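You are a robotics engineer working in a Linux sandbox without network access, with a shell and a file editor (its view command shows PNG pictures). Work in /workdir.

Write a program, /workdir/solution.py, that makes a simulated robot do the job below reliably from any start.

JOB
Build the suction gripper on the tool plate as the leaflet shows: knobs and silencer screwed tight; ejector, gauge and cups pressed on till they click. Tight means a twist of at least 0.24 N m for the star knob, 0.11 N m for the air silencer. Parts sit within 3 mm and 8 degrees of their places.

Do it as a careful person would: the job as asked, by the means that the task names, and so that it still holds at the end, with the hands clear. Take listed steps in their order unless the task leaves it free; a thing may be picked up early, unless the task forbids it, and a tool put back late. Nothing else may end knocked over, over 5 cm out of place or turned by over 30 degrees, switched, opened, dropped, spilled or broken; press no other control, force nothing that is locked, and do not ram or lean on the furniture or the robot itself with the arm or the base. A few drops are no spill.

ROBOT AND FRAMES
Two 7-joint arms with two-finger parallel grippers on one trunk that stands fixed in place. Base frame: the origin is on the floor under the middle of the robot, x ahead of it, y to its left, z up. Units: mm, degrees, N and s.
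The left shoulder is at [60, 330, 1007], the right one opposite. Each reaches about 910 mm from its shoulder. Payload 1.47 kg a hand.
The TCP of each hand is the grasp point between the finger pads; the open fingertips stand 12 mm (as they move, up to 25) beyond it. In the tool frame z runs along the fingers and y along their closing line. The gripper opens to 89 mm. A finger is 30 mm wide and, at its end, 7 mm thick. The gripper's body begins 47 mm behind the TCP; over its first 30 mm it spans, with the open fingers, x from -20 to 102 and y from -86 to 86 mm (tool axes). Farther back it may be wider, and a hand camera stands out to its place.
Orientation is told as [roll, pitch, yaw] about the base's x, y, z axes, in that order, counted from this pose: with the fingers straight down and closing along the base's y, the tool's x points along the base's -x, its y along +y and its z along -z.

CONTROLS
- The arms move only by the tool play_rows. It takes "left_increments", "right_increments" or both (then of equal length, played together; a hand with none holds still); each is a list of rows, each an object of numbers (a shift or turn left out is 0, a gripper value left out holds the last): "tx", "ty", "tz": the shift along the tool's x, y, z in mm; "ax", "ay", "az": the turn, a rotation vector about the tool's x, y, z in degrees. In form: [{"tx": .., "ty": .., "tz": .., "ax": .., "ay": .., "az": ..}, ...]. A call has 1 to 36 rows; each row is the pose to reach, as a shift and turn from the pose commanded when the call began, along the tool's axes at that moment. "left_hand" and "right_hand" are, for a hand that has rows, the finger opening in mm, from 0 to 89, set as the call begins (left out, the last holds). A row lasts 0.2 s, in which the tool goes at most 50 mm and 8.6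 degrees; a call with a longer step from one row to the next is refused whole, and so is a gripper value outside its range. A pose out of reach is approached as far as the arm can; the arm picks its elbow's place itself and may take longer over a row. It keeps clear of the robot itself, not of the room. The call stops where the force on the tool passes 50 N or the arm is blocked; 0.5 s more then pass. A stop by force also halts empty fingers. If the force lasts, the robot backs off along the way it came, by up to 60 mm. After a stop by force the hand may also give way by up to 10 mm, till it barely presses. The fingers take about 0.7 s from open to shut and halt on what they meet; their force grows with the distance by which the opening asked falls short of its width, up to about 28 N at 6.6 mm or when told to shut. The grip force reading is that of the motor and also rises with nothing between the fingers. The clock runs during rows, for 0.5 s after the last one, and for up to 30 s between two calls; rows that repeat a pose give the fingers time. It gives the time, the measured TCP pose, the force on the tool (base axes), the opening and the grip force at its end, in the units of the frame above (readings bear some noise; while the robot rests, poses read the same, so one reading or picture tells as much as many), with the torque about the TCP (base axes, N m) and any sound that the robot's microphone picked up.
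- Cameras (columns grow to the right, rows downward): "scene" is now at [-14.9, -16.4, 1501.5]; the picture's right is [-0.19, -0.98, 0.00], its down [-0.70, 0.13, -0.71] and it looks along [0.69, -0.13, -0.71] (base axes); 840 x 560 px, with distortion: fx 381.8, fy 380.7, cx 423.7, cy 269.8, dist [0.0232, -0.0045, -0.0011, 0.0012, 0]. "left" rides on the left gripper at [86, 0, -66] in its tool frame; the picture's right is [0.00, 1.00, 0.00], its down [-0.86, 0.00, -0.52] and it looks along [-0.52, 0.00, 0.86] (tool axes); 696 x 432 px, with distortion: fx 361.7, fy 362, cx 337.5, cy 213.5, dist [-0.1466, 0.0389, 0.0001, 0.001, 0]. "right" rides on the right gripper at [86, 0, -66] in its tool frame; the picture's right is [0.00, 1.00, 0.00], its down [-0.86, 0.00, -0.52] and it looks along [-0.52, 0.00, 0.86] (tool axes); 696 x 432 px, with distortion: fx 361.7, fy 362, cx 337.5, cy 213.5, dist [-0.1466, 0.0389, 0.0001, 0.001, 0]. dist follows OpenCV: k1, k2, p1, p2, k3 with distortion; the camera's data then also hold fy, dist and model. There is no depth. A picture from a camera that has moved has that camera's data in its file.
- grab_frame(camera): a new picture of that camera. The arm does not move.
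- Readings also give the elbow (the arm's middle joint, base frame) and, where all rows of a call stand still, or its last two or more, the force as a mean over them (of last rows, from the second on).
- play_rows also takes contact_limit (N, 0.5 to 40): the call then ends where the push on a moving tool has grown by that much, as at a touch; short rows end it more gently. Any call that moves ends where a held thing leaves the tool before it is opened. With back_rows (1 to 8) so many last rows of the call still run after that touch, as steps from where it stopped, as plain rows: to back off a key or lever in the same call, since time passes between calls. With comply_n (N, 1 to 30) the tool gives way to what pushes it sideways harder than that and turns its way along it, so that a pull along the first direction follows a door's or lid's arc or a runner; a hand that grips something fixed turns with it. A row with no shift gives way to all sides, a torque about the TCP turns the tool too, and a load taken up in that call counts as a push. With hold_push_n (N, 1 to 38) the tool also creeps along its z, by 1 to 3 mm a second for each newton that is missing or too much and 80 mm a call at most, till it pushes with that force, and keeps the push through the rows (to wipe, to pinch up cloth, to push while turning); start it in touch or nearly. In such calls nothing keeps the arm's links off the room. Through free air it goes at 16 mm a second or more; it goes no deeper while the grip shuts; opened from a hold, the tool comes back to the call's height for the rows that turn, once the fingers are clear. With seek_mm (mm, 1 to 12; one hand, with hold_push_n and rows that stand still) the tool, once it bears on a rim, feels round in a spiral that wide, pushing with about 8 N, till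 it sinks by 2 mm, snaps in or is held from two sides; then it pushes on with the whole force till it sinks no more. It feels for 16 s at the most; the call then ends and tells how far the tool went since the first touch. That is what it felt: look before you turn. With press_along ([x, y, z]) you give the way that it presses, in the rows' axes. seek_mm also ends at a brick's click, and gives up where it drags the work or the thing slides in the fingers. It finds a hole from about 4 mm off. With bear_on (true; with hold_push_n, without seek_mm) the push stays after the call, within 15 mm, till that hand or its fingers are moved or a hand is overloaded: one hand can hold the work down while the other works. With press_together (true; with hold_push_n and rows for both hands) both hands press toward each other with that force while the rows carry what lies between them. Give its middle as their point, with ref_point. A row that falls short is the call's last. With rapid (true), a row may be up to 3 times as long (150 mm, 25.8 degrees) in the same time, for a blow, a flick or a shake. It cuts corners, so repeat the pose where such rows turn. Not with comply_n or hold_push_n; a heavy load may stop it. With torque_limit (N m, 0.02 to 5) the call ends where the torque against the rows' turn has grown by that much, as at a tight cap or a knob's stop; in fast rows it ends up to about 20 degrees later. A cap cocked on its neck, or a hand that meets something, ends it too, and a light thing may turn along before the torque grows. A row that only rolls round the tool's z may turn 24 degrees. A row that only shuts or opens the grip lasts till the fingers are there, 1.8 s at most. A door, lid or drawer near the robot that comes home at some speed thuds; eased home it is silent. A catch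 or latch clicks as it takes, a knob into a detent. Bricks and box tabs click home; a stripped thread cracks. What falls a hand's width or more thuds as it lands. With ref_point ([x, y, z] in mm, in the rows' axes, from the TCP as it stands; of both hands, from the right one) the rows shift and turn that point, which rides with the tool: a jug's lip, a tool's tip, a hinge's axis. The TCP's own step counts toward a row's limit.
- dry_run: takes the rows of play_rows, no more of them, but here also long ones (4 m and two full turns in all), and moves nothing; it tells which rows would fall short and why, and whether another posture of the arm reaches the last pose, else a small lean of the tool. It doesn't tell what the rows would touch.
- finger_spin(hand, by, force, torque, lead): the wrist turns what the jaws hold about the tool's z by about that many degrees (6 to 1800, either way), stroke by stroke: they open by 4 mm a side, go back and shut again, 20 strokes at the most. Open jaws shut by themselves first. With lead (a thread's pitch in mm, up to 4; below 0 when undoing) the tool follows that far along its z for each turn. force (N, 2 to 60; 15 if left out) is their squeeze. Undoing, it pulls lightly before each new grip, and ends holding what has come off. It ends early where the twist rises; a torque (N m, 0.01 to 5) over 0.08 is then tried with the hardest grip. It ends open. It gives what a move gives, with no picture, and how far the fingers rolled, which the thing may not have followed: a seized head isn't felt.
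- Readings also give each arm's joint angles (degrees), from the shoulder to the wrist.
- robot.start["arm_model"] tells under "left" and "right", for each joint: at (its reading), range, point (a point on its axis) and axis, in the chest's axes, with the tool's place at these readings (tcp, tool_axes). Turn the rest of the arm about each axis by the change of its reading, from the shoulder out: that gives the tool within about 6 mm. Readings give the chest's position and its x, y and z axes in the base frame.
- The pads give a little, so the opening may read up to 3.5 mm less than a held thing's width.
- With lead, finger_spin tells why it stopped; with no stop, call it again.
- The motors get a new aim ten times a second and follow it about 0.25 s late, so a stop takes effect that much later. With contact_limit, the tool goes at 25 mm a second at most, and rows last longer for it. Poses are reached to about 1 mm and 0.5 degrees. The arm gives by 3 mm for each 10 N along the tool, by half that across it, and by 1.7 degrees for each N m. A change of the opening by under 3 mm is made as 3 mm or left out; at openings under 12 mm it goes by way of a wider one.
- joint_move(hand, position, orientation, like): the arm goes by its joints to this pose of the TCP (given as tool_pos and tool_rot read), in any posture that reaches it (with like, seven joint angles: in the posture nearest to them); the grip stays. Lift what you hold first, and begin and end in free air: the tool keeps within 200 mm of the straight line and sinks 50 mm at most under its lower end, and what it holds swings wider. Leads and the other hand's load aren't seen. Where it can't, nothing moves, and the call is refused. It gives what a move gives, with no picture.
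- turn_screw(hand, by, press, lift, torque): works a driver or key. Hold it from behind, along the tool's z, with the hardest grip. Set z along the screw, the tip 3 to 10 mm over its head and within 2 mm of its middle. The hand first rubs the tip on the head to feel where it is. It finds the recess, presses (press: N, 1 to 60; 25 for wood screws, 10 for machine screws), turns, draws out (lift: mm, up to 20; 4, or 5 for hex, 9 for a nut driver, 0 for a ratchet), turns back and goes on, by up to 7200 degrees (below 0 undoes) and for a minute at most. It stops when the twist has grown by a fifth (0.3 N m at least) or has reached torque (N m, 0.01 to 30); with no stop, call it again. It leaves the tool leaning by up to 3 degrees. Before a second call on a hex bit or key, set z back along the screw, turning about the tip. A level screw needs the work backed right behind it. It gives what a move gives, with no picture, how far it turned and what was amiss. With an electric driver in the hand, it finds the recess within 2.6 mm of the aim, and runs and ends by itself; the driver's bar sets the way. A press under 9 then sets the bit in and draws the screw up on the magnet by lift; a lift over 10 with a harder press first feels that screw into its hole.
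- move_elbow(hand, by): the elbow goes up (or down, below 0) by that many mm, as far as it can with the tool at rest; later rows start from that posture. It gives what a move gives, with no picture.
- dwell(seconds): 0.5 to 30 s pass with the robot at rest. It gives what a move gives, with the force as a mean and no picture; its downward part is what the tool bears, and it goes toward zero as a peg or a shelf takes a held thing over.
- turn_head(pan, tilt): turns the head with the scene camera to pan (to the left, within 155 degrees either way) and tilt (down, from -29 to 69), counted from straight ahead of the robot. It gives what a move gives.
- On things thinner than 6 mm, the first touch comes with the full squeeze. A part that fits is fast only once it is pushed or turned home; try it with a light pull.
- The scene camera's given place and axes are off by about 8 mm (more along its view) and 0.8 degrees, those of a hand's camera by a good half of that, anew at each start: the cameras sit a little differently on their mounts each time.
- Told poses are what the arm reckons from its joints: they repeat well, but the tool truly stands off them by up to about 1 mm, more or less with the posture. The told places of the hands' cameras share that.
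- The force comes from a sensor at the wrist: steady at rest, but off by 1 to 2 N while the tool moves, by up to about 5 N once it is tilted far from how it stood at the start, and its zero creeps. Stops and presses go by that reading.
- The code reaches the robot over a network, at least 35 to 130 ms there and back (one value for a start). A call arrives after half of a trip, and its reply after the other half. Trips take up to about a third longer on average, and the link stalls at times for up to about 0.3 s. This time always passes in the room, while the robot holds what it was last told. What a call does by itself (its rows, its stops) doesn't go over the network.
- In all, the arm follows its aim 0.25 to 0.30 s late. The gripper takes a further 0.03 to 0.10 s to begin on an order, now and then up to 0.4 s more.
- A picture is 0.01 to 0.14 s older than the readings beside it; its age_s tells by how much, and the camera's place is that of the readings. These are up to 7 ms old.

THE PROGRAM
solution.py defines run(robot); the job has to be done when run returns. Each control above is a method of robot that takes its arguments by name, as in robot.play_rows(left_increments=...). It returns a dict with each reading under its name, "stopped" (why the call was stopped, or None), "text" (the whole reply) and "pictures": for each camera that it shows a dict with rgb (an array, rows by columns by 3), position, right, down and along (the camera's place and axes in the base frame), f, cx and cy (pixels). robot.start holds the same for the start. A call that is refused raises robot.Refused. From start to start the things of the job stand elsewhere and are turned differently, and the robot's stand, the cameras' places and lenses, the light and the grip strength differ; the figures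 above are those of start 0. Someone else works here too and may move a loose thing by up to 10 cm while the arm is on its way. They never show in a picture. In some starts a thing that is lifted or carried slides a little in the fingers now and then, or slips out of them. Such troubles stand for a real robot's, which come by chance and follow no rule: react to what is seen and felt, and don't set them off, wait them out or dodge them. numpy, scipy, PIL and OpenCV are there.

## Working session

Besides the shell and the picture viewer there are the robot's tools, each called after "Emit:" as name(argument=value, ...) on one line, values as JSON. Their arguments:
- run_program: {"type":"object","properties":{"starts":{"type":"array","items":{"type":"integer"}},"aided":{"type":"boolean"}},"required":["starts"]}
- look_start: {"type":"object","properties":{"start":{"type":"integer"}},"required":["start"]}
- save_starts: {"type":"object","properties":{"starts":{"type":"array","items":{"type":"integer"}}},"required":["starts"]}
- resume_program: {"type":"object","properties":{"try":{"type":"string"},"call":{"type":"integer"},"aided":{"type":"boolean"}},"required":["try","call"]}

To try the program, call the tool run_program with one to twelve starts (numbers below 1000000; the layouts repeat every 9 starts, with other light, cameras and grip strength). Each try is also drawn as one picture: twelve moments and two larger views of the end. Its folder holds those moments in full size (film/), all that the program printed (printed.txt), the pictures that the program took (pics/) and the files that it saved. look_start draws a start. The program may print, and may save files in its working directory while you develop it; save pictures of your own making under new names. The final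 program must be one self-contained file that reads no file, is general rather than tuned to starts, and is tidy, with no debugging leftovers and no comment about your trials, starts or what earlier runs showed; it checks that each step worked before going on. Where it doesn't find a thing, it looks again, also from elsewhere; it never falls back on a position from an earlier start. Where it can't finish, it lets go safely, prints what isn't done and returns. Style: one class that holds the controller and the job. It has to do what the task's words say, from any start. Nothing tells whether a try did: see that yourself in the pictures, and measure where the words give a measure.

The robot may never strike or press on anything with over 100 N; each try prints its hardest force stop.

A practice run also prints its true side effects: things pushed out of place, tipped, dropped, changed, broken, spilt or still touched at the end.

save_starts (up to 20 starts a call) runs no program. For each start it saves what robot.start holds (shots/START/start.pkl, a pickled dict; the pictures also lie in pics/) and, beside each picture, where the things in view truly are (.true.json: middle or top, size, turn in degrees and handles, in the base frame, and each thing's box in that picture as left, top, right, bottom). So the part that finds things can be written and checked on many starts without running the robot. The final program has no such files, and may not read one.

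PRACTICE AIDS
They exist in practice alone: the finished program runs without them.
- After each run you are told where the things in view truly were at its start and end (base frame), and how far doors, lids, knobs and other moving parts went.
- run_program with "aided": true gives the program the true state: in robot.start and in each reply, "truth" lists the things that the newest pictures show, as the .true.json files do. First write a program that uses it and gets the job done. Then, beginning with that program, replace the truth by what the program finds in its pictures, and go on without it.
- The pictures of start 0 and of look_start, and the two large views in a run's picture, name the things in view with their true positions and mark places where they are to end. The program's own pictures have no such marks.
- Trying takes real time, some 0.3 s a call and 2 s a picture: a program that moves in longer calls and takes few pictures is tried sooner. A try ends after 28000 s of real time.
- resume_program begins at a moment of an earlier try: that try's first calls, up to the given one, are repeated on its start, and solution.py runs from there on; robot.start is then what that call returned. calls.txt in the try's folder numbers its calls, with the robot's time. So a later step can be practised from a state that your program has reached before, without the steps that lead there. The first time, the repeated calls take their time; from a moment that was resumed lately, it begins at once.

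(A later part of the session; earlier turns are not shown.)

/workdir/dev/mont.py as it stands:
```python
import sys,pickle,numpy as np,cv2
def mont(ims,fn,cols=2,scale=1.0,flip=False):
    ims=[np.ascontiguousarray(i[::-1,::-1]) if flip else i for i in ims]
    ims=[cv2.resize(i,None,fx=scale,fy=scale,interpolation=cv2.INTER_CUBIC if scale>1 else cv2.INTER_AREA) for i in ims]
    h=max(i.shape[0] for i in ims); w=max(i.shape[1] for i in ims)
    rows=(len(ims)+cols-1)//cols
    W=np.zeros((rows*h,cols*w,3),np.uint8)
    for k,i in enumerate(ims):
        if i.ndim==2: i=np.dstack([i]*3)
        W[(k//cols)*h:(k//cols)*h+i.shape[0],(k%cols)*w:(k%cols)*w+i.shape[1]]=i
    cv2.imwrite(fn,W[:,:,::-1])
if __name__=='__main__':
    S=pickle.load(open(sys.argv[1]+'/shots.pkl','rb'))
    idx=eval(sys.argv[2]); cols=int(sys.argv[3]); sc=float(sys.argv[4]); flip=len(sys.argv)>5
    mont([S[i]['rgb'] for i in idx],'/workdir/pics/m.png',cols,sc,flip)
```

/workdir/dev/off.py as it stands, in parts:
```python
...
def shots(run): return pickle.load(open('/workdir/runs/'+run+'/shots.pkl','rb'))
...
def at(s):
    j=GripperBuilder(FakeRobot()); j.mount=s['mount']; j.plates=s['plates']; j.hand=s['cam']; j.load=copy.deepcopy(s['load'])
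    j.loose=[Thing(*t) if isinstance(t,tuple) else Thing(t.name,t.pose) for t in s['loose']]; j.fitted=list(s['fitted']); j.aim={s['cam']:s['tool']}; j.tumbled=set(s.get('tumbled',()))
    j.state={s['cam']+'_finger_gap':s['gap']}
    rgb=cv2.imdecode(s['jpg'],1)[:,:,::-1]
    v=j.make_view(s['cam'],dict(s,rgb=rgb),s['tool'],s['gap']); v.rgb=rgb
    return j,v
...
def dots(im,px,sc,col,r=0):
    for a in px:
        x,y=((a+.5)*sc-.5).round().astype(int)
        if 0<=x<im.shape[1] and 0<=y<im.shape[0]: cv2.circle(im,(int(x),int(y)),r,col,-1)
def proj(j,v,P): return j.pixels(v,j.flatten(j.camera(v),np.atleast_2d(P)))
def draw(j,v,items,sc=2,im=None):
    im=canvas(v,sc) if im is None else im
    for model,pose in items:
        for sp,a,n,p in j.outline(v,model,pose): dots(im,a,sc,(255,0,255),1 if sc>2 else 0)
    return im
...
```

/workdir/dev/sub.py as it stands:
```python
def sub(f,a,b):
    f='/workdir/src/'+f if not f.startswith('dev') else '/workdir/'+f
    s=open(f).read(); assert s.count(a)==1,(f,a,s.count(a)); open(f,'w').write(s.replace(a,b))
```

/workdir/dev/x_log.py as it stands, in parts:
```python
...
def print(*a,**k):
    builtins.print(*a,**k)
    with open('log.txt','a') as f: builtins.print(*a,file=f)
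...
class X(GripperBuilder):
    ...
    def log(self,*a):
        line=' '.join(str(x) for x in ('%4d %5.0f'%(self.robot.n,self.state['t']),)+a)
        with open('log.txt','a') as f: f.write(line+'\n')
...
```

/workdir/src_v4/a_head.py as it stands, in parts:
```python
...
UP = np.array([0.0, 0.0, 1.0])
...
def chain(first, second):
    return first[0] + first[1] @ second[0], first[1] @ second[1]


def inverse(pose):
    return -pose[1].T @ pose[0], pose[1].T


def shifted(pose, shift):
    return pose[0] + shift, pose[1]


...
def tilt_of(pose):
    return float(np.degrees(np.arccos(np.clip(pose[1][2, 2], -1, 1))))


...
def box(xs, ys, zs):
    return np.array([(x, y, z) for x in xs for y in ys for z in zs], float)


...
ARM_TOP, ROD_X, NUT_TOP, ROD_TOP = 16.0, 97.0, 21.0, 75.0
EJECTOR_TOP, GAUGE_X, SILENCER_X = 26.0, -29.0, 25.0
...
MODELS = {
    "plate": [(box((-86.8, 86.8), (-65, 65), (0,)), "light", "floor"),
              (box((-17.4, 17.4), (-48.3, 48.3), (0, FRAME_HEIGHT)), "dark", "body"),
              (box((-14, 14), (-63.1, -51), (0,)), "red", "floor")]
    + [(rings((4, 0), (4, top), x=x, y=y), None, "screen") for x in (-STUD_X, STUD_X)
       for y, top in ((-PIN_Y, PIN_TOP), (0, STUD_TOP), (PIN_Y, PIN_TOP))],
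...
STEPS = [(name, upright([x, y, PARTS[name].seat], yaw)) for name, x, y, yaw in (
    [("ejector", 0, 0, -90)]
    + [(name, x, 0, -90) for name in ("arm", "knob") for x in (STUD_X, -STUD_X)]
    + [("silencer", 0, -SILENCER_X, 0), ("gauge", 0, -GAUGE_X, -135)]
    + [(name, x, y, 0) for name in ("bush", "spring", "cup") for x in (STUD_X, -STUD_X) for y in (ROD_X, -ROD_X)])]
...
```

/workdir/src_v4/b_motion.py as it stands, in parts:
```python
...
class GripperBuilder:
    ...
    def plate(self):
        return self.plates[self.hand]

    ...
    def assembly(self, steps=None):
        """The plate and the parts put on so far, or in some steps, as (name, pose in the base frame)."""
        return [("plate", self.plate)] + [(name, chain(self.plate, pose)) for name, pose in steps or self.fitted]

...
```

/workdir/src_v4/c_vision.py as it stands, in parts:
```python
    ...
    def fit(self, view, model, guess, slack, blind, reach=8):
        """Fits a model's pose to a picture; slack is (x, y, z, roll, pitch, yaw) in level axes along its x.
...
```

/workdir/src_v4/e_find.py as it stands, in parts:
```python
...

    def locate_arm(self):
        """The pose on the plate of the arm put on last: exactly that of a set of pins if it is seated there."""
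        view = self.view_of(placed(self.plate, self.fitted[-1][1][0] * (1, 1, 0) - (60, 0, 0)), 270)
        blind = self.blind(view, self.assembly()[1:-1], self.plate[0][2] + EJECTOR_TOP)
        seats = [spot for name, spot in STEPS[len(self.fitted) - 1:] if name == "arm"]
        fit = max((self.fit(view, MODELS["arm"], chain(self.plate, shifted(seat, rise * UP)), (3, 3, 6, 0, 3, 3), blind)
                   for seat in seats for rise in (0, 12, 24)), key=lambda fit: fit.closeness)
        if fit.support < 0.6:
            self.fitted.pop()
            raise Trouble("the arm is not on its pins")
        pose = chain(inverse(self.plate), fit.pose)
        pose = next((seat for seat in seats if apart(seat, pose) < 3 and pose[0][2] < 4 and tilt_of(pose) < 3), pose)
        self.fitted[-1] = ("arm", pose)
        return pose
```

```bash
cd /workdir; grep -h "arm at" runs/029_start*/log.txt runs/030_start*/log.txt runs/031_start*/log.txt | awk '{print $(NF-5),$(NF-4),$(NF-3),$(NF-2),$(NF-1),$NF}' | sort | column -c 200 | head -60; sed -n '/STEP 1 /,/STEP 2/p' runs/031_start36/log.txt | cut -c1-170 | head -50; cat dev/v.py
```

```text
  80   106 STEP 1 arm [70.  0.  0.]
  83   112   pick arm (673.4 123.8 739.9 y30 t0) left hd 30 tilt 25 room 15.2  #21
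  94   124    load #23 [ 0.2 -0.1  0. ] bias -1.0 sup 0.99/154 gap 30.0  true [-0.6  0.4  0.6] tilt 0
  97   130    load #24 [-0.1  0.   0. ] bias -1.0 sup 0.94/154 gap 30.0  true [-0.3 -0.1  0.5] tilt 0
  97   130    measure #24 [ 0.2 -0.4  0. ] 0.1  hd -90
 103   138      lower [-0.  -0.1 10.7] F [-0.6  0.6 -2.8] gap 30.0
 105   147      lower [-0.3  0.4 -0.1] F [-0.5  0.3 -3.4] gap 30.0
 105   147      SLID calls 2 rise -0.1
 110   153    arm at (-70.0 0.0 0.0 y-90 t0) #25 (-69.2 -0.5 -0.6 y-90 t0) 0.96
 113   156    measure #26 [-0.1 -0.2  0. ] 0.1  hd -25
 120   164    measure #27 [-0.1 -0.1  0. ] -0.1  hd 25
 129   180      lower [1.4 0.3 9. ] [-0.1  0.4  9.4] F [-1.4 -0.7 -1.5] gap 8.0
 131   189      lower [ 1.4  0.5 -0.4] [0.1 0.5 0.8] F [-2.7 -2.1  1.8] gap 8.0
 131   189      SLID calls 2 rise 0.2
 138   199    arm at (72.8 2.5 -7.9 y-90 t3) #28 (72.8 2.5 -7.9 y-90 t3) 0.84
 141   202    measure #29 [0. 0. 0.] 0.0 FAILED hd -25
 147   210    measure #30 [0. 0. 0.] 0.0 FAILED hd 25
 156   224      lower [ 3.2  0.2 -1.1] [2.1 2.3 1.8] F [1.  3.7 2.1] gap 16.8
 163   234    arm at (73.0 -1.9 -9.6 y-91 t3) #31 (73.0 -1.9 -9.6 y-91 t3) 0.87
 166   237    measure #32 [0. 0. 0.] 0.0 FAILED hd -25
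 173   245    measure #33 [0. 0. 0.] 0.0 FAILED hd 25
 182   259      lower [ 3.8 -1.1 16. ] [ 1.3  1.5 17.4] F [-1.8  1.9 -0.2] gap 8.0
 186   276      lower [ 3.9 -2.6 -1.5] [ 1.6 -0.2  0.2] F [ 0.8  0.3 -0.1] gap 8.0
 186   276      SLID calls 4 rise -0.6
Trouble: the arm is not seated.
 195   288    arm at (73.7 -0.1 -10.5 y-90 t1) #34 (73.7 -0.1 -10.5 y-90 t1) 0.81
 198   291    measure #35 [0. 0. 0.] 0.0 FAILED hd -25
 205   299    measure #36 [0. 0. 0.] 0.0 FAILED hd 25
 212   311      lower [ 3.7 -0.8 15.4] [ 0.7  2.4 15.8] F [-0.7  2.8 -1.2] gap 8.0
 214   319      lower [ 4.5 -1.   0.3] [2.4 1.5 0.7] F [3.  3.8 0.7] gap 8.0
 214   319      SLID calls 2 rise 0.5
 221   330    arm at (73.6 -0.7 -10.7 y-90 t0) #37 (73.6 -0.7 -10.7 y-90 t0) 0.80
 224   333    measure #38 [0. 0. 0.] 0.0 FAILED hd -25
 229   339    measure #39 [0. 0. 0.] 0.0 FAILED hd 25
 238   353      lower [ 4.4 -2.3  2. ] [0.5 1.  0.6] F [-0.2  2.  -1.7] gap 8.0
 245   363    arm at (73.5 -1.1 -9.6 y-90 t1) #40 (73.5 -1.1 -9.6 y-90 t1) 0.82
 248   366    measure #41 [0. 0. 0.] 0.0 FAILED hd -25
 255   375    measure #42 [0. 0. 0.] 0.0 FAILED hd 25
 264   388      lower [ 4.4 -1.7 -1.1] [ 2.3  1.3 -0.8] F [ 2.3  3.6 -0.7] gap 8.0
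Trouble: the arm is not seated.
 273   401    arm at (73.4 -1.1 -10.2 y-91 t2) #43 (73.4 -1.1 -10.2 y-91 t2) 0.83
 276   404    measure #44 [0. 0. 0.] 0.0 FAILED hd -25
 283   413    measure #45 [0. 0. 0.] 0.0 FAILED hd 25
 292   427      lower [ 4.5 -2.4  1.3] [1.2 1.2 2.4] F [-0.3  2.6  3.6] gap 8.0
 294   435      lower [ 3.9 -2.3 -3.8] [ 1.2  0.8 -3.7] F [ 1.5  1.1 -1.9] gap 8.0
 294   435      SLID calls 2 rise -3.8
 301   447    arm at (73.4 -1.6 -8.6 y-91 t2) #46 (73.4 -1.6 -8.6 y-91 t2) 0.84
 304   450    measure #47 [0. 0. 0.] 0.0 FAILED hd -25
 310   458    measure #48 [0. 0. 0.] 0.0 FAILED hd 25
 319   472      lower [ 5.1 -2.3 -1.5] [ 1.7  0.8 -1.4] F [ 2.2  3.  -2.4] gap 8.0
"""python3 dev/v.py RUN 'idx list' cols scale [crop]"""
import sys,pickle,cv2,numpy as np; sys.path.insert(0,'/workdir/dev')
from mont import mont
S=pickle.load(open('/workdir/runs/'+sys.argv[1]+'/shots.pkl','rb'))
ims=[]
for i in eval(sys.argv[2]):
    im=cv2.imdecode(S[i]['jpg'],1)[:,:,::-1].copy()
    if len(sys.argv)>5: im=im[170:432,190:490].copy()
    im=(255*(im/255.)**0.75).astype(np.uint8)
    cv2.putText(im,str(i),(3,16),0,0.55,(255,0,255),2); ims.append(im)
mont(ims,'/workdir/pics/m.png',int(sys.argv[3]),float(sys.argv[4]))bash: column: command not found
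```

```bash
cd /workdir; grep -h "arm at" runs/029_start*/log.txt runs/030_start*/log.txt runs/031_start*/log.txt | awk '{print $(NF-5),$(NF-4),$(NF-3),$(NF-2),$(NF-1),$NF}' | grep -v "^(-" | sort | paste - - - ; cd dev; cat > t46.py <<'E'
from off import *
S=shots('031_start36'); ims=[]
for i in (28,31,49):
    j,v=at(S[i]); 
    blind = j.blind(v, j.assembly()[1:-1], j.plate[0][2] + EJECTOR_TOP)
    seat=chain(j.plate,STEPS[1][1])
    f=j.fit(v,MODELS['arm'],seat,(3,3,6,0,3,3),blind); print(chain(inverse(j.plate),f.pose)[0],f.support,f.closeness)
    im=draw(j,v,[(MODELS['arm'],seat)],3)
    for a in f.found: dots(im,[a[3:5]],3,(0,255,0),1)
    c=proj(j,v,seat[0])[0]*3
    x,y=int(c[0]),int(c[1]); ims.append(im[max(y-200,0):y+200,max(x-600,0):x+600])
mont(ims,'/workdir/pics/m.png',1,1)
E
python3 t46.py
```

```text
(70.0 0.2 -1.0 y-90 t0) 0.88	(70.1 0.1 -0.4 y-90 t0) 0.88	(70.2 -0.1 -0.6 y-90 t0) 0.87
(70.3 -0.2 -0.8 y-90 t0) 0.81	(70.3 -0.3 -0.9 y-90 t0) 0.77	(70.4 -0.1 -0.8 y-90 t0) 0.84
(70.4 -0.3 -0.1 y-90 t0) 0.88	(70.4 -0.5 -0.6 y-90 t0) 0.91	(70.4 0.1 -0.8 y-90 t0) 0.95
(70.5 -0.0 -0.7 y-90 t0) 0.79	(70.5 -0.2 -0.4 y-90 t0) 0.81	(70.5 -0.7 -0.9 y-90 t0) 0.79
(70.5 0.3 -0.8 y-90 t0) 0.90	(70.6 -0.2 -0.1 y-90 t0) 0.97	(70.6 -0.5 -0.3 y-90 t0) 0.91
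(70.6 -0.7 -1.2 y-90 t0) 0.82	(70.6 0.2 -0.8 y-90 t0) 0.90	(70.6 0.3 -0.1 y-90 t0) 0.94
(70.6 0.3 -0.4 y-90 t0) 0.96	(70.6 0.3 -0.7 y-90 t0) 0.77	(70.6 0.4 -0.9 y-90 t0) 0.83
(70.7 -0.1 -0.5 y-90 t0) 0.81	(70.7 -0.3 -1.0 y-90 t0) 0.75	(70.7 0.1 -0.5 y-90 t0) 0.95
(70.7 0.3 -0.8 y-90 t0) 0.80	(70.7 0.4 -0.6 y-90 t0) 0.87	(70.8 0.1 -0.7 y-90 t0) 0.82
(70.8 0.2 -0.6 y-90 t0) 0.86	(70.8 0.3 -1.1 y-90 t0) 0.84	(70.8 0.5 -1.4 y-90 t0) 0.77
(70.9 -0.2 -1.1 y-90 t0) 0.83	(70.9 0.2 -0.9 y-90 t0) 0.90	(71.0 -0.5 -0.8 y-90 t0) 0.77
(72.6 -2.7 -8.5 y-91 t3) 0.87	(72.8 2.5 -7.9 y-90 t3) 0.84	(73.0 -1.9 -9.6 y-91 t3) 0.87
(73.0 2.3 -8.1 y-89 t3) 0.85	(73.4 -1.1 -10.2 y-91 t2) 0.83	(73.4 -1.6 -8.6 y-91 t2) 0.84
(73.5 -1.1 -9.6 y-90 t1) 0.82	(73.6 -0.7 -10.7 y-90 t0) 0.80	(73.7 -0.1 -10.5 y-90 t1) 0.81
(73.8 -2.0 -8.8 y-91 t3) 0.87		
[70.96  0.62 -1.93] 0.7022900763358778 0.597442695915267
[71.71 -0.21 -5.13] 0.7786259541984732 0.6188021910625267
[71.44  0.02 -3.2 ] 0.7251908396946565 0.5908985597051231
```

View /workdir/pics/m.png

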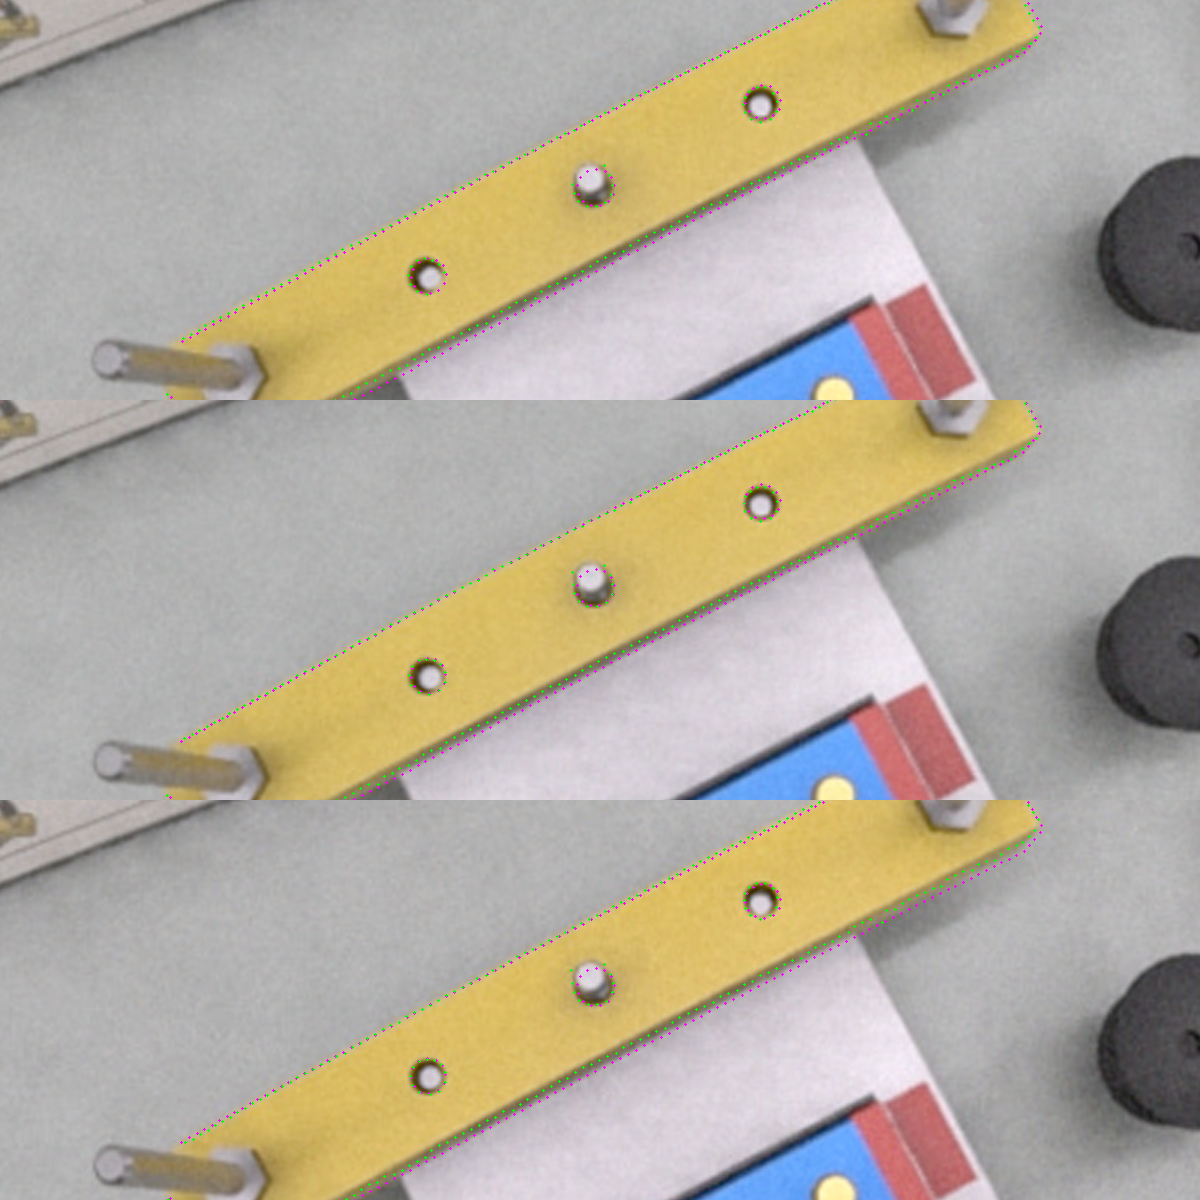

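```bash
cd /workdir; grep "arm at" runs/0[12]*/log.txt | grep -vE "arm at \(-?70.0 0.0 0.0" | cut -c1-130 | head -20; cd dev; cat > t47.py <<'E'
from off import *
import os
out=[]
for d in sorted(glob.glob('/workdir/runs/03[01]_*'))+sorted(glob.glob('/workdir/runs/029_*'))+sorted(glob.glob('/workdir/runs/02[5-8]_*')):
    if not os.path.exists(d+'/shots.pkl'): continue
    try: S=shots(d.split('/')[-1])
    except Exception as e: continue
    L=open(d+'/log.txt').read()
    for i in [int(x) for x in re.findall(r'arm at .*? #(\d+)',L)]:
        out.append((d.split('/')[-1],i,S[i]))
pickle.dump(out,open('/tmp/arms.pkl','wb')); print(len(out))
E
python3 t47.py
```

```text
runs/025_start0/log.txt: 116   178    arm at (-71.7 -0.5 -2.0 y-89 t6) #27 (-71.7 -0.5 -2.0 y-89 t6) 0.83
runs/025_start0/log.txt: 188   294    arm at (-70.4 -0.7 -0.1 y-90 t5) #39 (-70.4 -0.7 -0.1 y-90 t5) 0.92
runs/025_start0/log.txt: 213   333    arm at (-71.3 -0.3 0.3 y-90 t7) #42 (-71.3 -0.3 0.3 y-90 t7) 0.92
runs/025_start0/log.txt: 241   384    arm at (-71.0 -0.3 -0.2 y-90 t5) #45 (-71.0 -0.3 -0.2 y-90 t5) 0.96
runs/025_start0/log.txt: 267   426    arm at (-70.8 -0.2 0.1 y-90 t4) #48 (-70.8 -0.2 0.1 y-90 t4) 0.81
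runs/025_start0/log.txt: 291   464    arm at (-71.3 -0.2 -0.0 y-90 t6) #51 (-71.3 -0.2 -0.0 y-90 t6) 0.96
runs/025_start0/log.txt: 315   507    arm at (-71.1 -0.3 -0.1 y-90 t5) #54 (-71.1 -0.3 -0.1 y-90 t5) 0.92
runs/025_start0/log.txt: 340   547    arm at (-70.7 -0.0 -0.3 y-90 t4) #57 (-70.7 -0.0 -0.3 y-90 t4) 0.80
runs/025_start0/log.txt: 362   579    arm at (-71.2 0.1 0.3 y-90 t6) #60 (-71.2 0.1 0.3 y-90 t6) 0.94
runs/025_start0/log.txt: 388   625    arm at (-71.4 -0.2 0.1 y-90 t6) #63 (-71.4 -0.2 0.1 y-90 t6) 0.95
runs/025_start0/log.txt: 416   668    arm at (-71.1 0.1 -0.1 y-90 t5) #66 (-71.1 0.1 -0.1 y-90 t5) 0.97
runs/025_start0/log.txt: 446   712    arm at (-71.0 0.4 -0.1 y-90 t5) #69 (-71.0 0.4 -0.1 y-90 t5) 0.97
runs/025_start0/log.txt: 476   758    arm at (-71.1 -0.0 0.2 y-90 t5) #72 (-71.1 -0.0 0.2 y-90 t5) 0.98
runs/025_start0/log.txt: 507   807    arm at (-70.8 0.1 -0.1 y-90 t5) #75 (-70.8 0.1 -0.1 y-90 t5) 0.93
runs/025_start0/log.txt: 535   847    arm at (-71.0 -0.2 0.3 y-90 t6) #78 (-71.0 -0.2 0.3 y-90 t6) 0.95
runs/025_start0/log.txt: 565   900    arm at (-71.5 -0.4 0.2 y-90 t6) #81 (-71.5 -0.4 0.2 y-90 t6) 0.96
runs/025_start1/log.txt: 101   154    arm at (-71.2 -0.2 -0.5 y-89 t7) #27 (-71.2 -0.2 -0.5 y-89 t7) 0.89
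runs/025_start1/log.txt: 160   266    arm at (-71.1 0.0 0.8 y-90 t7) #35 (-71.1 0.0 0.8 y-90 t7) 0.86
runs/025_start1/log.txt: 200   347    arm at (-70.6 -0.2 0.3 y-90 t4) #38 (-70.6 -0.2 0.3 y-90 t4) 0.78
runs/025_start1/log.txt: 227   399    arm at (-71.4 -0.1 0.8 y-90 t8) #41 (-71.4 -0.1 0.8 y-90 t8) 0.86
202
```

```bash
cd /workdir/dev; cat > t48.py <<'E'
from off import *
A=pickle.load(open('/tmp/arms.pkl','rb'))
R=[]
for run,i,s in A:
    j,v=at(s)
    blind = j.blind(v, j.assembly()[1:-1], j.plate[0][2] + EJECTOR_TOP)
    seats = [spot for name, spot in STEPS[len(j.fitted) - 1:] if name == "arm"]
    model=MODELS['arm']+[(box((-115,115),(-15,),(0,ARM_TOP)),None,'screen')]
    fit = max((j.fit(v, model, chain(j.plate, shifted(seat, rise * UP)), (3, 3, 6, 0, 3, 3), blind)
                   for seat in seats for rise in (0, 12, 24)), key=lambda fit: fit.closeness)
    p=chain(inverse(j.plate),fit.pose); r=[abs(p[0][0])-70,p[0][1],p[0][2],tilt_of(p),fit.support,fit.seen]; R.append(r+[p[0][0]>0])
    if np.abs(r[:4]).max()>1.6 or fit.support<0.8: print(run,i,p[0],'%.1f %.2f %d'%tuple(r[3:]), [ (t['centre'],t['tilt']) for t in s['truth'] if 'arm' in t['name'] and abs(t['centre'][1]+20)<30])
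R=np.array(R)
for k in (0,1): print(k,np.percentile(R[R[:,6]==k],[0,5,50,95,100],axis=0))
E
python3 t48.py
```

```text
025_start0 27 [-71.07  -0.19   0.12] 0.1 0.75 161 [([640.0, -20.0, 823.0], 0)]
025_start1 41 [-71.23  -0.24   0.15] 0.4 0.78 161 [([640.0, -20.0, 823.0], 0), ([780.0, -19.0, 823.0], 0)]
025_start1 44 [-71.23  -0.     0.34] 0.3 0.76 161 [([640.0, -19.0, 823.0], 0), ([780.0, -19.0, 823.0], 0)]
0 [[ -0.9   -1.31  -0.72   0.     0.75 153.     0.  ]
 [ -0.57  -0.92  -0.52   0.01   0.81 153.     0.  ]
 [ -0.1   -0.28  -0.17   0.14   0.95 154.     0.  ]
 [  1.22   0.17   0.53   0.43   0.97 161.     0.  ]
 [  1.41   0.47   1.01   0.72   0.97 161.     0.  ]]
1 [[ -0.35  -0.7   -0.61   0.     0.92 152.     1.  ]
 [ -0.08  -0.58  -0.47   0.01   0.95 152.     1.  ]
 [  0.29   0.09  -0.15   0.08   0.97 154.     1.  ]
 [  0.62   0.5    0.35   0.37   0.97 154.     1.  ]
 [  0.81   0.71   0.75   0.44   0.98 155.     1.  ]]
```

```bash
cd /workdir; python3 - <<'E'
import sys; sys.path.insert(0,'dev')
from sub import sub
sub('d_plan.py' if 'def locate_arm' in open('src/d_plan.py').read() else 'e_find.py','''        fit = max((self.fit(view, MODELS["arm"], chain(self.plate, shifted(seat, rise * UP)), (3, 3, 6, 0, 3, 3), blind)
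''','''        model = MODELS["arm"] + [(box((-115, 115), (-15,), (0, ARM_TOP)), None, "screen")]    # hides the shaded side
        fit = max((self.fit(view, model, chain(self.plate, shifted(seat, rise * UP)), (3, 3, 6, 0, 3, 3), blind)
''')
E
grep -E "== cp|screw|press" runs/031_start33/log.txt | cut -c1-200; grep -A12 "STEP 9 \|STEP 10 " runs/031_start34/log.txt | cut -c1-150 | grep -B4 -A3 FAILED
```

```text
  44    61 == cp 0 real 59 cpu 5
  82   112    press 6/1.1 10/1.0 14/0.9 17/0.8 21/0.7 24/-0.3 rise -0.3
  84   115 == cp 1 real 101 cpu 7
 171   257 == cp 2 real 216 cpu 11
 201   302 == cp 3 real 253 cpu 12
 528   778    screw 31 0.22 0.21 0.30 0.29 0.40 0.48 0.65 0.66 0.11 0.57
 530   781 == cp 4 real 653 cpu 14
 658  1073    screw 28 0.32 0.11 0.29 0.45 0.42 0.38 0.52 0.52 0.76 0.58
 660  1076 == cp 5 real 871 cpu 15
 910  1410    screw 14 0.17 0.19 0.20 0.22 0.25 0.29 0.32 0.32 0.36 0.39
 912  1413 == cp 6 real 1150 cpu 17
 946  1459    press 1/6.5 -0/3.6 3/1.4 8/1.2 11/1.2 16/1.0 18/0.1 rise 0.1
 948  1461 == cp 7 real 1190 cpu 17
 975  1509 == cp 8 real 1232 cpu 19
1002  1552 == cp 9 real 1263 cpu 20
1031  1597 == cp 10 real 1297 cpu 21
1059  1636 == cp 11 real 1326 cpu 23
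1090  1678 == cp 12 real 1357 cpu 23
1123  1724 == cp 13 real 1389 cpu 24
1150  1768 == cp 14 real 1420 cpu 25
1173  1800 == cp 15 real 1442 cpu 27
1212  1857    press 1/5.5 0/1.5 4/0.9 7/0.8 8/0.8 12/0.8 15/0.7 18/0.6 20/-0.4 rise -0.4
1214  1860 == cp 16 real 1492 cpu 27
1269  1929    press 4/10.4 6/10.4 9/10.5 13/10.4 8/-0.0 rise -0.1
1271  1932 == cp 17 real 1543 cpu 29
1302  1972    press 4/10.7 8/10.5 11/10.5 14/10.3 7/-0.2 rise -0.3
1304  1974 == cp 18 real 1579 cpu 30
1407  2141    press 4/9.5 -0/2.1 3/1.4 8/1.1 11/0.9 15/0.7 18/-0.1 rise -0.1
 607  1145 STEP 10 bush [-70. -97.  21.]
 610  1148   pick bush (638.1 -166.2 738.3 y0 t0) right hd 40 tilt 45 room 9.8 slant #64
 619  1160      felt after 43.6 of 45.0 F [-0.3 -0.2  1.4]
 620  1161    grasp False gap 28.1
 621  1162   PICK FAILED None 28.1
 625  1166   pick bush (638.0 -166.0 738.3 y0 t0) right hd 60 tilt 45 room 12.9 slant #66
 634  1176    load #68 [-0.5 -0.3  0. ] bias 0.0 sup 0.77/81 gap 18.4  true [ 0.1 -1.3  1.7] tilt 0
 638  1181    load #69 [0.1 0.2 0. ] bias 0.0 sup 0.79/80 gap 18.4  true [ 0.4 -2.5  2.5] tilt 0
```

```bash
cd /workdir; sed -n '/STEP 3 /,/STEP 4 /p;/STEP 5 /,/STEP 6 /p' runs/031_start33/log.txt | cut -c1-200; python3 - <<'E'
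import pickle,numpy as np
H=pickle.load(open('/workdir/runs/031_start33/hist.pkl','rb'))
for n,k,kw,r in H:
    if 225<n<330 and r.get('stopped'): print(n,k,kw.get('torque_limit'),r['stopped'][:100],r['left_ft_force'],r['left_wrist_torque'])
E
grep -h " screw " runs/03[01]*/log.txt | awk '{print $1,$4}' | tr '\n' ';'
```

```text
 201   302 STEP 3 knob [70.  0. 16.]
 204   306   pick knob (716.5 285.7 738.9 y-116 t0) left hd -0 tilt 40 room 37.8  #37
 215   318    load #39 [-0.1  0.2  0. ] bias -0.9 sup 0.94/126 gap 34.4  true [ 0.  -0.7  1.1] tilt 1
 218   323    load #40 [ 0.  -0.1  0. ] bias -0.9 sup 0.92/126 gap 34.4  true [ 0.3 -0.5  1. ] tilt 1
 218   323    measure #40 [-0.   0.3  0. ] -0.1  hd 13
 224   331      lower [-0.7  0.5  7.2] F [ 0.8 -1.   2. ] gap 34.4
 528   778    screw 31 0.22 0.21 0.30 0.29 0.40 0.48 0.65 0.66 0.11 0.57
 530   781 == cp 4 real 653 cpu 14
 530   781 STEP 4 knob [-70.   0.  16.]
 660  1076 STEP 5 silencer [  0. -25.  26.]
 663  1081   pick silencer (894.6 311.7 738.9 y0 t0) left hd 0 tilt 45 room 65.3  #45
 674  1093    load #47 [0. 0. 0.] bias 0.0 sup 0.58/57 gap 24.8 
 677  1100    load #48 [0. 0. 0.] bias 0.0 sup 0.53/57 gap 24.8 
 677  1100    measure #48 [0.4 0.5 0. ] 0.0  hd 9
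 683  1107      lower [-0.4 -0.1  5.4] F [-1.6 -0.9  1.9] gap 24.8
 910  1410    screw 14 0.17 0.19 0.20 0.22 0.25 0.29 0.32 0.32 0.36 0.39
 912  1413 == cp 6 real 1150 cpu 17
 912  1413 STEP 6 gauge [ 0. 29. 26.]
229 play_rows 0.2 stopped in row 10 (left hand): the torque grew by the amount asked; the commanded pose is now the me [-0.8, -3.3, 1.6] [0.3, -0.14, 0.18]
260 play_rows 0.2 stopped in row 10 (left hand): the torque grew by the amount asked; the commanded pose is now the me [-0.1, -3.9, 2.6] [0.33, -0.05, 0.2]
291 play_rows 0.2 stopped in row 10 (left hand): the torque grew by the amount asked; the commanded pose is now the me [0.3, -2.6, 1.3] [0.29, -0.11, 0.2]
322 play_rows 0.2 stopped in row 10 (left hand): the torque grew by the amount asked; the commanded pose is now the me [0.5, -2.1, 1.5] [0.31, -0.08, 0.2]
310 29;426 28;500 14;274 28;406 29;476 14;274 28;395 29;467 14;442 29;333 29;454 28;527 14;305 28;426 29;492 14;329 28;446 29;514 14;280 28;398 28;472 14;312 29;428 28;501 14;305 29;425 29;501 14;314 28;430 28;502 14;280 29;393 28;462 14;333 29;454 29;530 14;333 29;456 29;529 14;307 29;423 29;495 14;327 29;446 28;522 14;330 29;447 29;521 14;317 29;434 28;503 14;528 31;658 28;910 14;296 29;411 28;483 14;319 29;438 29;512 14;469 29;589 29;665 14;320 28;439 28;516 14;278 29;394 28;468 14;
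```

```bash
cd /workdir; python3 - <<'E'
import pickle,numpy as np
H=pickle.load(open('/workdir/runs/031_start33/hist.pkl','rb'))
np.set_printoptions(precision=2,suppress=True,linewidth=200)
for lo,hi,ax in ((224,262,(780,-20)),(490,530,(780,-20)),(683,720,(710,-45))):
  for n,k,kw,r in H:
    if lo<n<hi:
        p=np.array(r['left_tool_pos']); F=np.array(r['left_ft_force']); T=np.array(r['left_wrist_torque'])
        tw=T[2]+np.cross(p-np.r_[ax,0],F)[2]/1000
        print(n,kw.get('torque_limit',''),kw.get('left_hand',''),'S' if r.get('stopped') else '',p,F,T,'%.2f'%tw,r['left_finger_gap'],r['left_tool_rot'][2])
  print()
E
```

```text
225    [773.7 -20.5 838.6] [-1.1  0.2  5.6] [0.08 0.27 0.12] 0.12 34.4 -167.8
226 0.4   [777.3 -13.9 838.5] [ 1.4 -5.3  3.3] [ 0.26 -0.28  0.18] 0.19 34.4 115.4
227  45.0  [775.5 -19.2 832.6] [ 0.6 -0.4  1.5] [-0.01  0.19  0.05] 0.05 45.6 -167.5
228  0.0  [775.6 -20.1 831.5] [ 1.4 -3.   1.7] [0.01 0.21 0.07] 0.08 35.2 -167.6
229 0.2  S [778.  -15.7 831.7] [-0.8 -3.3  1.6] [ 0.3  -0.14  0.18] 0.19 35.2 115.3
230  45.0  [773.4 -20.5 832.1] [ 0.  -0.7  1.8] [-0.01  0.18  0.05] 0.05 44.8 -167.4
231  0.0  [773.8 -20.9 832.1] [ 0.4 -1.4  1.6] [0.   0.18 0.04] 0.05 34.4 -167.5
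232    [773.6 -20.2 832.1] [ 0.3 -1.8  2.1] [0.01 0.21 0.02] 0.03 34.4 -173.6
233    [773.5 -19.6 831.8] [ 0.2 -2.3  2.3] [0.08 0.16 0.07] 0.08 34.4 -179.3
234    [773.5 -18.8 831.8] [-0.4 -2.6  2.1] [0.11 0.18 0.14] 0.16 34.4 174.5
235    [773.6 -18.1 831.9] [ 0.  -1.9  2. ] [0.15 0.13 0.15] 0.16 34.4 168.5
236    [773.8 -17.6 831.7] [-0.7 -1.3  1.9] [0.18 0.1  0.16] 0.17 34.4 162.8
237    [774.1 -16.8 831.6] [-0.6 -1.8  2. ] [0.19 0.1  0.17] 0.18 34.4 156.7
238    [774.4 -16.3 831.6] [-0.5 -1.5  1.8] [0.23 0.08 0.14] 0.15 34.4 150.8
239    [774.7 -15.9 831.9] [-0.7 -1.8  1.8] [0.29 0.07 0.21] 0.22 34.4 144.7
240    [775.  -15.4 831.9] [ 2.  -2.9  1.6] [0.3  0.01 0.2 ] 0.21 34.4 138.8
241    [775.5 -14.7 831.9] [ 2.  -3.4  1.6] [ 0.32 -0.01  0.21] 0.21 34.4 132.8
242    [776.  -14.3 831.9] [ 2.  -3.   1.4] [ 0.31 -0.03  0.19] 0.19 34.4 126.8
243    [776.5 -14.1 831.8] [ 2.  -3.1  1.4] [ 0.34 -0.08  0.22] 0.22 34.4 120.7
244  45.0  [773.2 -19.5 831.7] [ 0.6 -0.2  1.4] [-0.03  0.18  0.03] 0.03 45.2 -167.2
245  0.0  [773.1 -20.9 831.8] [ 1.  -3.2  1.7] [0.   0.2  0.07] 0.09 35.2 -167.4
246    [772.8 -20.  831.9] [ 1.1 -3.1  1.8] [0.04 0.19 0.08] 0.10 35.2 -173.3
247    [772.9 -19.4 832. ] [ 1.  -4.2  1.8] [0.1  0.19 0.11] 0.14 35.2 -179.2
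248    [772.6 -18.8 831.9] [ 0.  -3.6  2.3] [0.15 0.18 0.13] 0.16 35.2 174.6
249    [772.9 -17.8 831.9] [-0.2 -2.8  2.2] [0.14 0.15 0.11] 0.13 35.2 168.6
250    [773.2 -17.2 831.8] [-0.4 -2.2  1.9] [0.2  0.14 0.19] 0.21 35.2 162.5
251    [773.5 -16.7 831.8] [-0.7 -2.   2.3] [0.22 0.1  0.19] 0.21 35.2 156.9
252    [773.6 -15.8 831.7] [-0.6 -1.6  2.1] [0.24 0.07 0.2 ] 0.21 35.2 150.8
253    [774.2 -15.2 831.9] [-0.9 -1.7  1.8] [0.28 0.05 0.21] 0.22 35.2 144.7
254    [774.5 -14.8 832. ] [-0.8 -1.6  1.5] [ 0.27 -0.01  0.19] 0.20 35.2 138.7
255    [775.  -14.3 832. ] [-1.1 -2.   1.4] [ 0.3  -0.01  0.18] 0.20 35.2 132.9
256    [775.6 -13.6 831.9] [-0.8 -2.1  1.8] [ 0.34 -0.02  0.21] 0.22 35.2 126.5
257    [776.2 -13.2 832. ] [ 1.9 -3.1  1.1] [ 0.31 -0.08  0.23] 0.23 35.2 120.8
258  45.0  [773.5 -19.6 832.3] [ 0.3 -0.9  1.7] [0.02 0.19 0.09] 0.10 45.2 -167.2
259  0.0  [773.2 -20.6 832.5] [ 0.9 -2.6  3.3] [-0.03  0.21  0.05] 0.07 34.4 -167.2
260 0.2  S [776.3 -13.9 832.4] [-0.1 -3.9  2.6] [ 0.33 -0.05  0.2 ] 0.22 34.4 124.9
261  45.0  [773.5 -20.4 832.1] [ 0.1 -0.4  1.6] [-0.02  0.15  0.05] 0.05 45.2 -167.7

491    [775.4 -15.3 831.8] [-1.3 -2.3  1.7] [ 0.41 -0.02  0.26] 0.28 35.2 138.8
492    [775.8 -14.9 831.8] [ 1.6 -3.6  1.6] [ 0.39 -0.01  0.25] 0.26 35.2 133.1
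493    [776.3 -14.5 831.9] [ 1.9 -3.7  1.3] [ 0.35 -0.04  0.23] 0.23 35.2 127.0
494    [776.8 -14.1 831.9] [ 1.8 -3.6  1.2] [ 0.41 -0.12  0.26] 0.26 35.2 121.0
495  45.0  [773.5 -20.3 832.4] [ 0.  -0.9  1.5] [0.02 0.13 0.08] 0.09 45.2 -167.1
496  0.0  [773.3 -20.6 832.2] [ 1.1 -3.4  1.3] [0.07 0.12 0.11] 0.13 34.8 -167.2
497    [773.2 -19.8 832.2] [-0.6 -2.3  1.6] [0.06 0.13 0.09] 0.11 34.8 -173.5
498    [773.4 -19.5 832.1] [-0.5 -1.8  1.6] [0.15 0.08 0.13] 0.14 34.8 -179.0
499    [773.2 -18.6 831.9] [-0.5 -1.5  1.9] [0.17 0.11 0.15] 0.16 34.8 174.8
500    [773.6 -17.9 831.9] [-0.6 -1.5  1.7] [0.15 0.09 0.19] 0.20 34.8 168.8
501    [773.5 -17.2 832.1] [-0.5 -2.   1.9] [0.22 0.22 0.24] 0.25 34.8 163.0
502    [773.8 -16.6 832. ] [ 0.1 -1.2  1.7] [0.21 0.11 0.23] 0.24 34.8 157.0
503    [774.3 -15.9 831.8] [-0.6 -2.1  1.7] [0.19 0.04 0.21] 0.22 34.8 150.8
504    [774.6 -15.3 831.9] [-0.5 -2.2  1.6] [0.31 0.2  0.25] 0.26 34.8 145.0
505    [775.  -14.8 832. ] [ 1.9 -3.6  1.6] [ 0.42 -0.02  0.26] 0.27 34.8 139.1
506    [775.5 -14.4 831.9] [ 2.2 -3.8  1.4] [0.25 0.18 0.31] 0.31 34.8 133.0
507    [776. -14. 832.] [ 1.9 -3.4  1.3] [ 0.38 -0.01  0.25] 0.25 34.8 126.9
508    [776.5 -13.5 832. ] [ 2.3 -3.4  1. ] [0.32 0.1  0.26] 0.26 34.8 120.8
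509  45.0  [773.2 -19.7 832.8] [ 0.2 -1.4  1.3] [0.08 0.16 0.14] 0.15 44.8 -167.6
510  0.0  [773.1 -20.8 832. ] [ 0.9 -3.3  1.6] [-0.05  0.16  0.05] 0.07 34.8 -167.7
511 0.2  S [773.7 -16.2 832. ] [-1.2 -2.   1.7] [0.31 0.02 0.21] 0.23 34.8 150.8
512  45.0  [773.8 -20.5 831.8] [ 0.2 -1.   1.6] [0.05 0.17 0.09] 0.10 44.8 -167.8
513  0.0  [773.7 -20.7 831.8] [-0.5 -1.   1.7] [0.05 0.13 0.1 ] 0.11 35.2 -167.8
514    [773.6 -20.1 831.8] [-0.3 -1.2  1.6] [0.03 0.14 0.09] 0.10 35.2 -173.9
515    [773.6 -19.4 831.8] [-0.2 -1.4  1.7] [0.16 0.14 0.13] 0.14 35.2 -179.7
516    [773.5 -18.7 831.7] [ 0.  -1.6  2. ] [0.2  0.14 0.17] 0.18 35.2 174.2
517    [773.6 -18.2 831.8] [-0.5 -1.6  1.6] [0.17 0.14 0.2 ] 0.21 35.2 168.5
518    [773.8 -17.6 831.7] [-0.6 -1.8  1.8] [0.25 0.09 0.21] 0.22 35.2 162.4
519    [774.1 -16.8 831.8] [-0.7 -1.9  1.7] [0.25 0.05 0.2 ] 0.21 35.2 156.4
520    [774.3 -16.2 831.5] [-1.2 -2.2  1.6] [ 0.32 -0.04  0.29] 0.31 35.2 150.3
521    [774.8 -15.5 831.5] [-1.7 -2.4  1.7] [0.41 0.   0.27] 0.29 35.2 144.4
522    [775.2 -15.1 831.6] [-0.4 -3.1  1.7] [0.41 0.13 0.39] 0.41 35.2 138.6
523    [775.6 -14.5 831.8] [-1.8 -2.5  1.4] [ 0.5  -0.12  0.46] 0.48 35.2 132.9
524    [776.2 -14.5 831.7] [-0.2 -3.6  1.5] [ 0.34 -0.02  0.64] 0.65 35.2 127.1
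525    [776.8 -14.4 831.7] [ 0.9 -4.2  1.2] [ 0.36 -0.18  0.65] 0.66 35.2 121.4
526  45.0  [773.9 -20.1 831.9] [-0.3 -1.2  1.6] [0.05 0.12 0.1 ] 0.11 45.2 -167.5
527  0.0  [773.6 -20.8 831.9] [ 2.9 -4.1  1.7] [ 0.12  0.09 -0.17] -0.14 34.4 -167.5
528    [773.6 -19.9 831.9] [ 2.9 -4.3  1.6] [0.24 0.17 0.54] 0.57 34.4 -172.4
529  44.4  [773.5 -19.9 831.9] [ 0.  -1.4  1.5] [0.1  0.14 0.13] 0.14 44.4 -172.5

684    [701.1 -45.8 853.4] [-3.8 -0.4  4.2] [0.08 0.25 0.17] 0.17 24.8 -171.3
685 0.3   [706.7 -36.2 853.4] [-6.7  0.6  4.1] [0.46 0.06 0.27] 0.33 24.8 111.5
686  34.5  [706.1 -45.7 851.9] [-0.2 -1.2  2. ] [0.09 0.13 0.09] 0.09 34.4 -171.4
687  0.0  [705.6 -45.1 850.9] [-0.5 -0.3  1.9] [0.15 0.13 0.15] 0.15 24.8 -171.3
688 0.15   [708.3 -40.4 850.6] [-3.7  1.9  1.5] [ 0.43 -0.08  0.19] 0.20 24.8 111.7
689  34.5  [706.7 -44.6 852.5] [ 0.  -0.9  2.4] [0.07 0.19 0.1 ] 0.10 34.8 -171.2
690  0.0  [706.1 -45.  851.2] [-0.4  1.2  2. ] [0.12 0.15 0.1 ] 0.10 24.8 -171.2
691 0.15   [708.6 -41.1 851. ] [-2.4  0.2  1.3] [ 0.43 -0.15  0.2 ] 0.21 24.8 111.5
692  34.5  [706.5 -45.5 851.5] [-0.1 -1.8  1.8] [0.15 0.16 0.13] 0.14 34.8 -171.1
693  0.0  [706.1 -45.  851.3] [-0.7 -0.1  2.4] [0.13 0.19 0.13] 0.13 24.8 -171.0
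694 0.15  S [707.9 -41.3 851.1] [-0.1 -0.8  1.8] [ 0.39 -0.1   0.2 ] 0.20 24.8 124.2
695  34.5  [706.9 -44.2 849.4] [-0.1 -1.7  2.2] [0.14 0.17 0.13] 0.14 34.4 -170.8
696  0.0  [706.7 -44.8 849.3] [ 0.1 -3.2  1.9] [0.1  0.13 0.09] 0.10 24.8 -170.8
697    [706.6 -44.6 849.3] [-0.1 -2.7  2. ] [0.13 0.17 0.14] 0.15 24.8 -174.0
698    [706.6 -44.4 849.3] [ 1.2 -4.2  2. ] [0.18 0.18 0.16] 0.17 24.8 -177.1
699    [706.6 -44.3 849.3] [ 1.3 -4.5  2.1] [0.15 0.11 0.15] 0.16 24.8 -179.8
700    [706.9 -44.1 849.2] [ 0.7 -4.3  2. ] [0.21 0.12 0.16] 0.17 24.8 176.9
701    [706.9 -43.9 849.2] [ 0.5 -4.8  2.1] [0.23 0.11 0.16] 0.17 24.8 173.9
702    [706.9 -43.7 849.2] [ 0.3 -4.7  2.3] [0.22 0.09 0.16] 0.17 24.8 171.4
703    [707.  -43.6 849.2] [ 0.1 -5.4  2.2] [0.28 0.08 0.19] 0.21 24.8 167.8
704    [706.8 -43.3 849.5] [ 0.2 -4.9  2.2] [0.27 0.11 0.2 ] 0.22 24.8 165.0
705    [706.8 -43.2 849.5] [ 0.  -4.7  2.3] [0.09 0.08 0.18] 0.20 24.8 161.9
706    [706.9 -43.  849.5] [-0.2 -5.5  2.2] [0.32 0.03 0.21] 0.23 24.8 159.0
707    [706.9 -42.8 849.4] [-0.3 -5.6  2.2] [0.33 0.02 0.21] 0.23 24.8 156.2
708    [707.  -42.8 849. ] [ 0.  -5.6  2.3] [0.31 0.03 0.23] 0.25 24.8 153.2
709    [707.  -42.6 849. ] [ 0.  -5.5  2.2] [0.3  0.03 0.24] 0.26 24.8 150.0
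710    [707.1 -42.5 849. ] [ 0.  -5.9  2.2] [0.31 0.02 0.24] 0.26 24.8 147.3
711    [707.2 -42.4 849. ] [ 0.  -5.9  2.3] [0.33 0.04 0.23] 0.25 24.8 144.0
712    [707.3 -42.4 849.1] [ 0.2 -5.4  2.1] [0.21 0.04 0.22] 0.23 24.8 140.9
713    [707.4 -42.2 849.2] [-0.2 -5.4  2.2] [ 0.35 -0.02  0.22] 0.23 24.8 138.2
714    [707.5 -42.1 849.2] [-0.3 -5.3  2.1] [ 0.35 -0.03  0.24] 0.25 24.8 135.2
715    [707.7 -42.  849.2] [-0.5 -5.8  2.1] [ 0.35 -0.06  0.24] 0.25 24.8 132.1
716    [707.8 -41.9 849.2] [-0.2 -5.3  2. ] [ 0.38 -0.02  0.21] 0.22 24.8 128.8
717    [707.9 -41.8 849.2] [ 0.9 -7.4  1.8] [ 0.41 -0.08  0.23] 0.24 24.8 125.8
718    [708.1 -41.7 849.4] [-0.4 -5.6  1.9] [ 0.38 -0.12  0.24] 0.25 24.8 122.8
719    [708.2 -41.6 849.4] [ 0.5 -7.   1.8] [ 0.33 -0.13  0.24] 0.25 24.8 120.1
```

```bash
cd /workdir; cat > dev/t49.py <<'E'
import pickle,numpy as np,glob,re,sys
np.set_printoptions(precision=2,suppress=True,linewidth=200)
for d in sorted(sum((glob.glob('/workdir/runs/%s_*'%a) for a in sys.argv[1:]),[])):
    H=pickle.load(open(d+'/hist.pkl','rb')); L=open(d+'/log.txt').read().split('\n'); out=[]
    for i,l in enumerate(L):
        if ' screw ' in l:
            hi=int(l.split()[0]); lo=int(L[i-1].split()[0]); st=[x for x in L[:i] if 'STEP' in x][-1]; k=int(st.split()[3]); ax={3:(780,-20),4:(640,-20),5:(710,-45)}[k]
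            hand='left'; run=[]; fin=[]; zero=0
            for n,kk,kw,r in H:
                if lo<n<=hi and kk=='play_rows':
                    hand='left' if 'left_increments' in kw else 'right'
                    p=np.array(r[hand+'_tool_pos']); F=np.array(r[hand+'_ft_force']); T=np.array(r[hand+'_wrist_torque'])
                    tw=T[2]+np.cross(p-np.r_[ax,0],F)[2]/1000
                    if kw.get(hand+'_hand',0)>0: zero=tw
                    elif 'torque_limit' in kw and not r['stopped']: run.append(tw-zero)
                    elif 'torque_limit' not in kw and hand+'_hand' not in kw: fin.append(tw-zero)
            out.append('%s run %.2f max %.2f n%3d'%('KKS'[k-3],np.median(run[1:] or [np.nan]),max(fin),len(fin)))
    print(d[-11:],' | '.join(out))
E
python3 dev/t49.py 029 030 031
```

```text
029_start10 K run 0.03 max 0.62 n  9 | K run -0.00 max 0.68 n  9 | S run -0.02 max 0.40 n  8Traceback (most recent call last):
  File "/workdir/dev/t49.py", line 17, in <module>
    out.append('%s run %.2f max %.2f n%3d'%('KKS'[k-3],np.median(run[1:] or [np.nan]),max(fin),len(fin)))
                                                                                      ~~~^^^^^
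ValueError: max() iterable argument is empty
```

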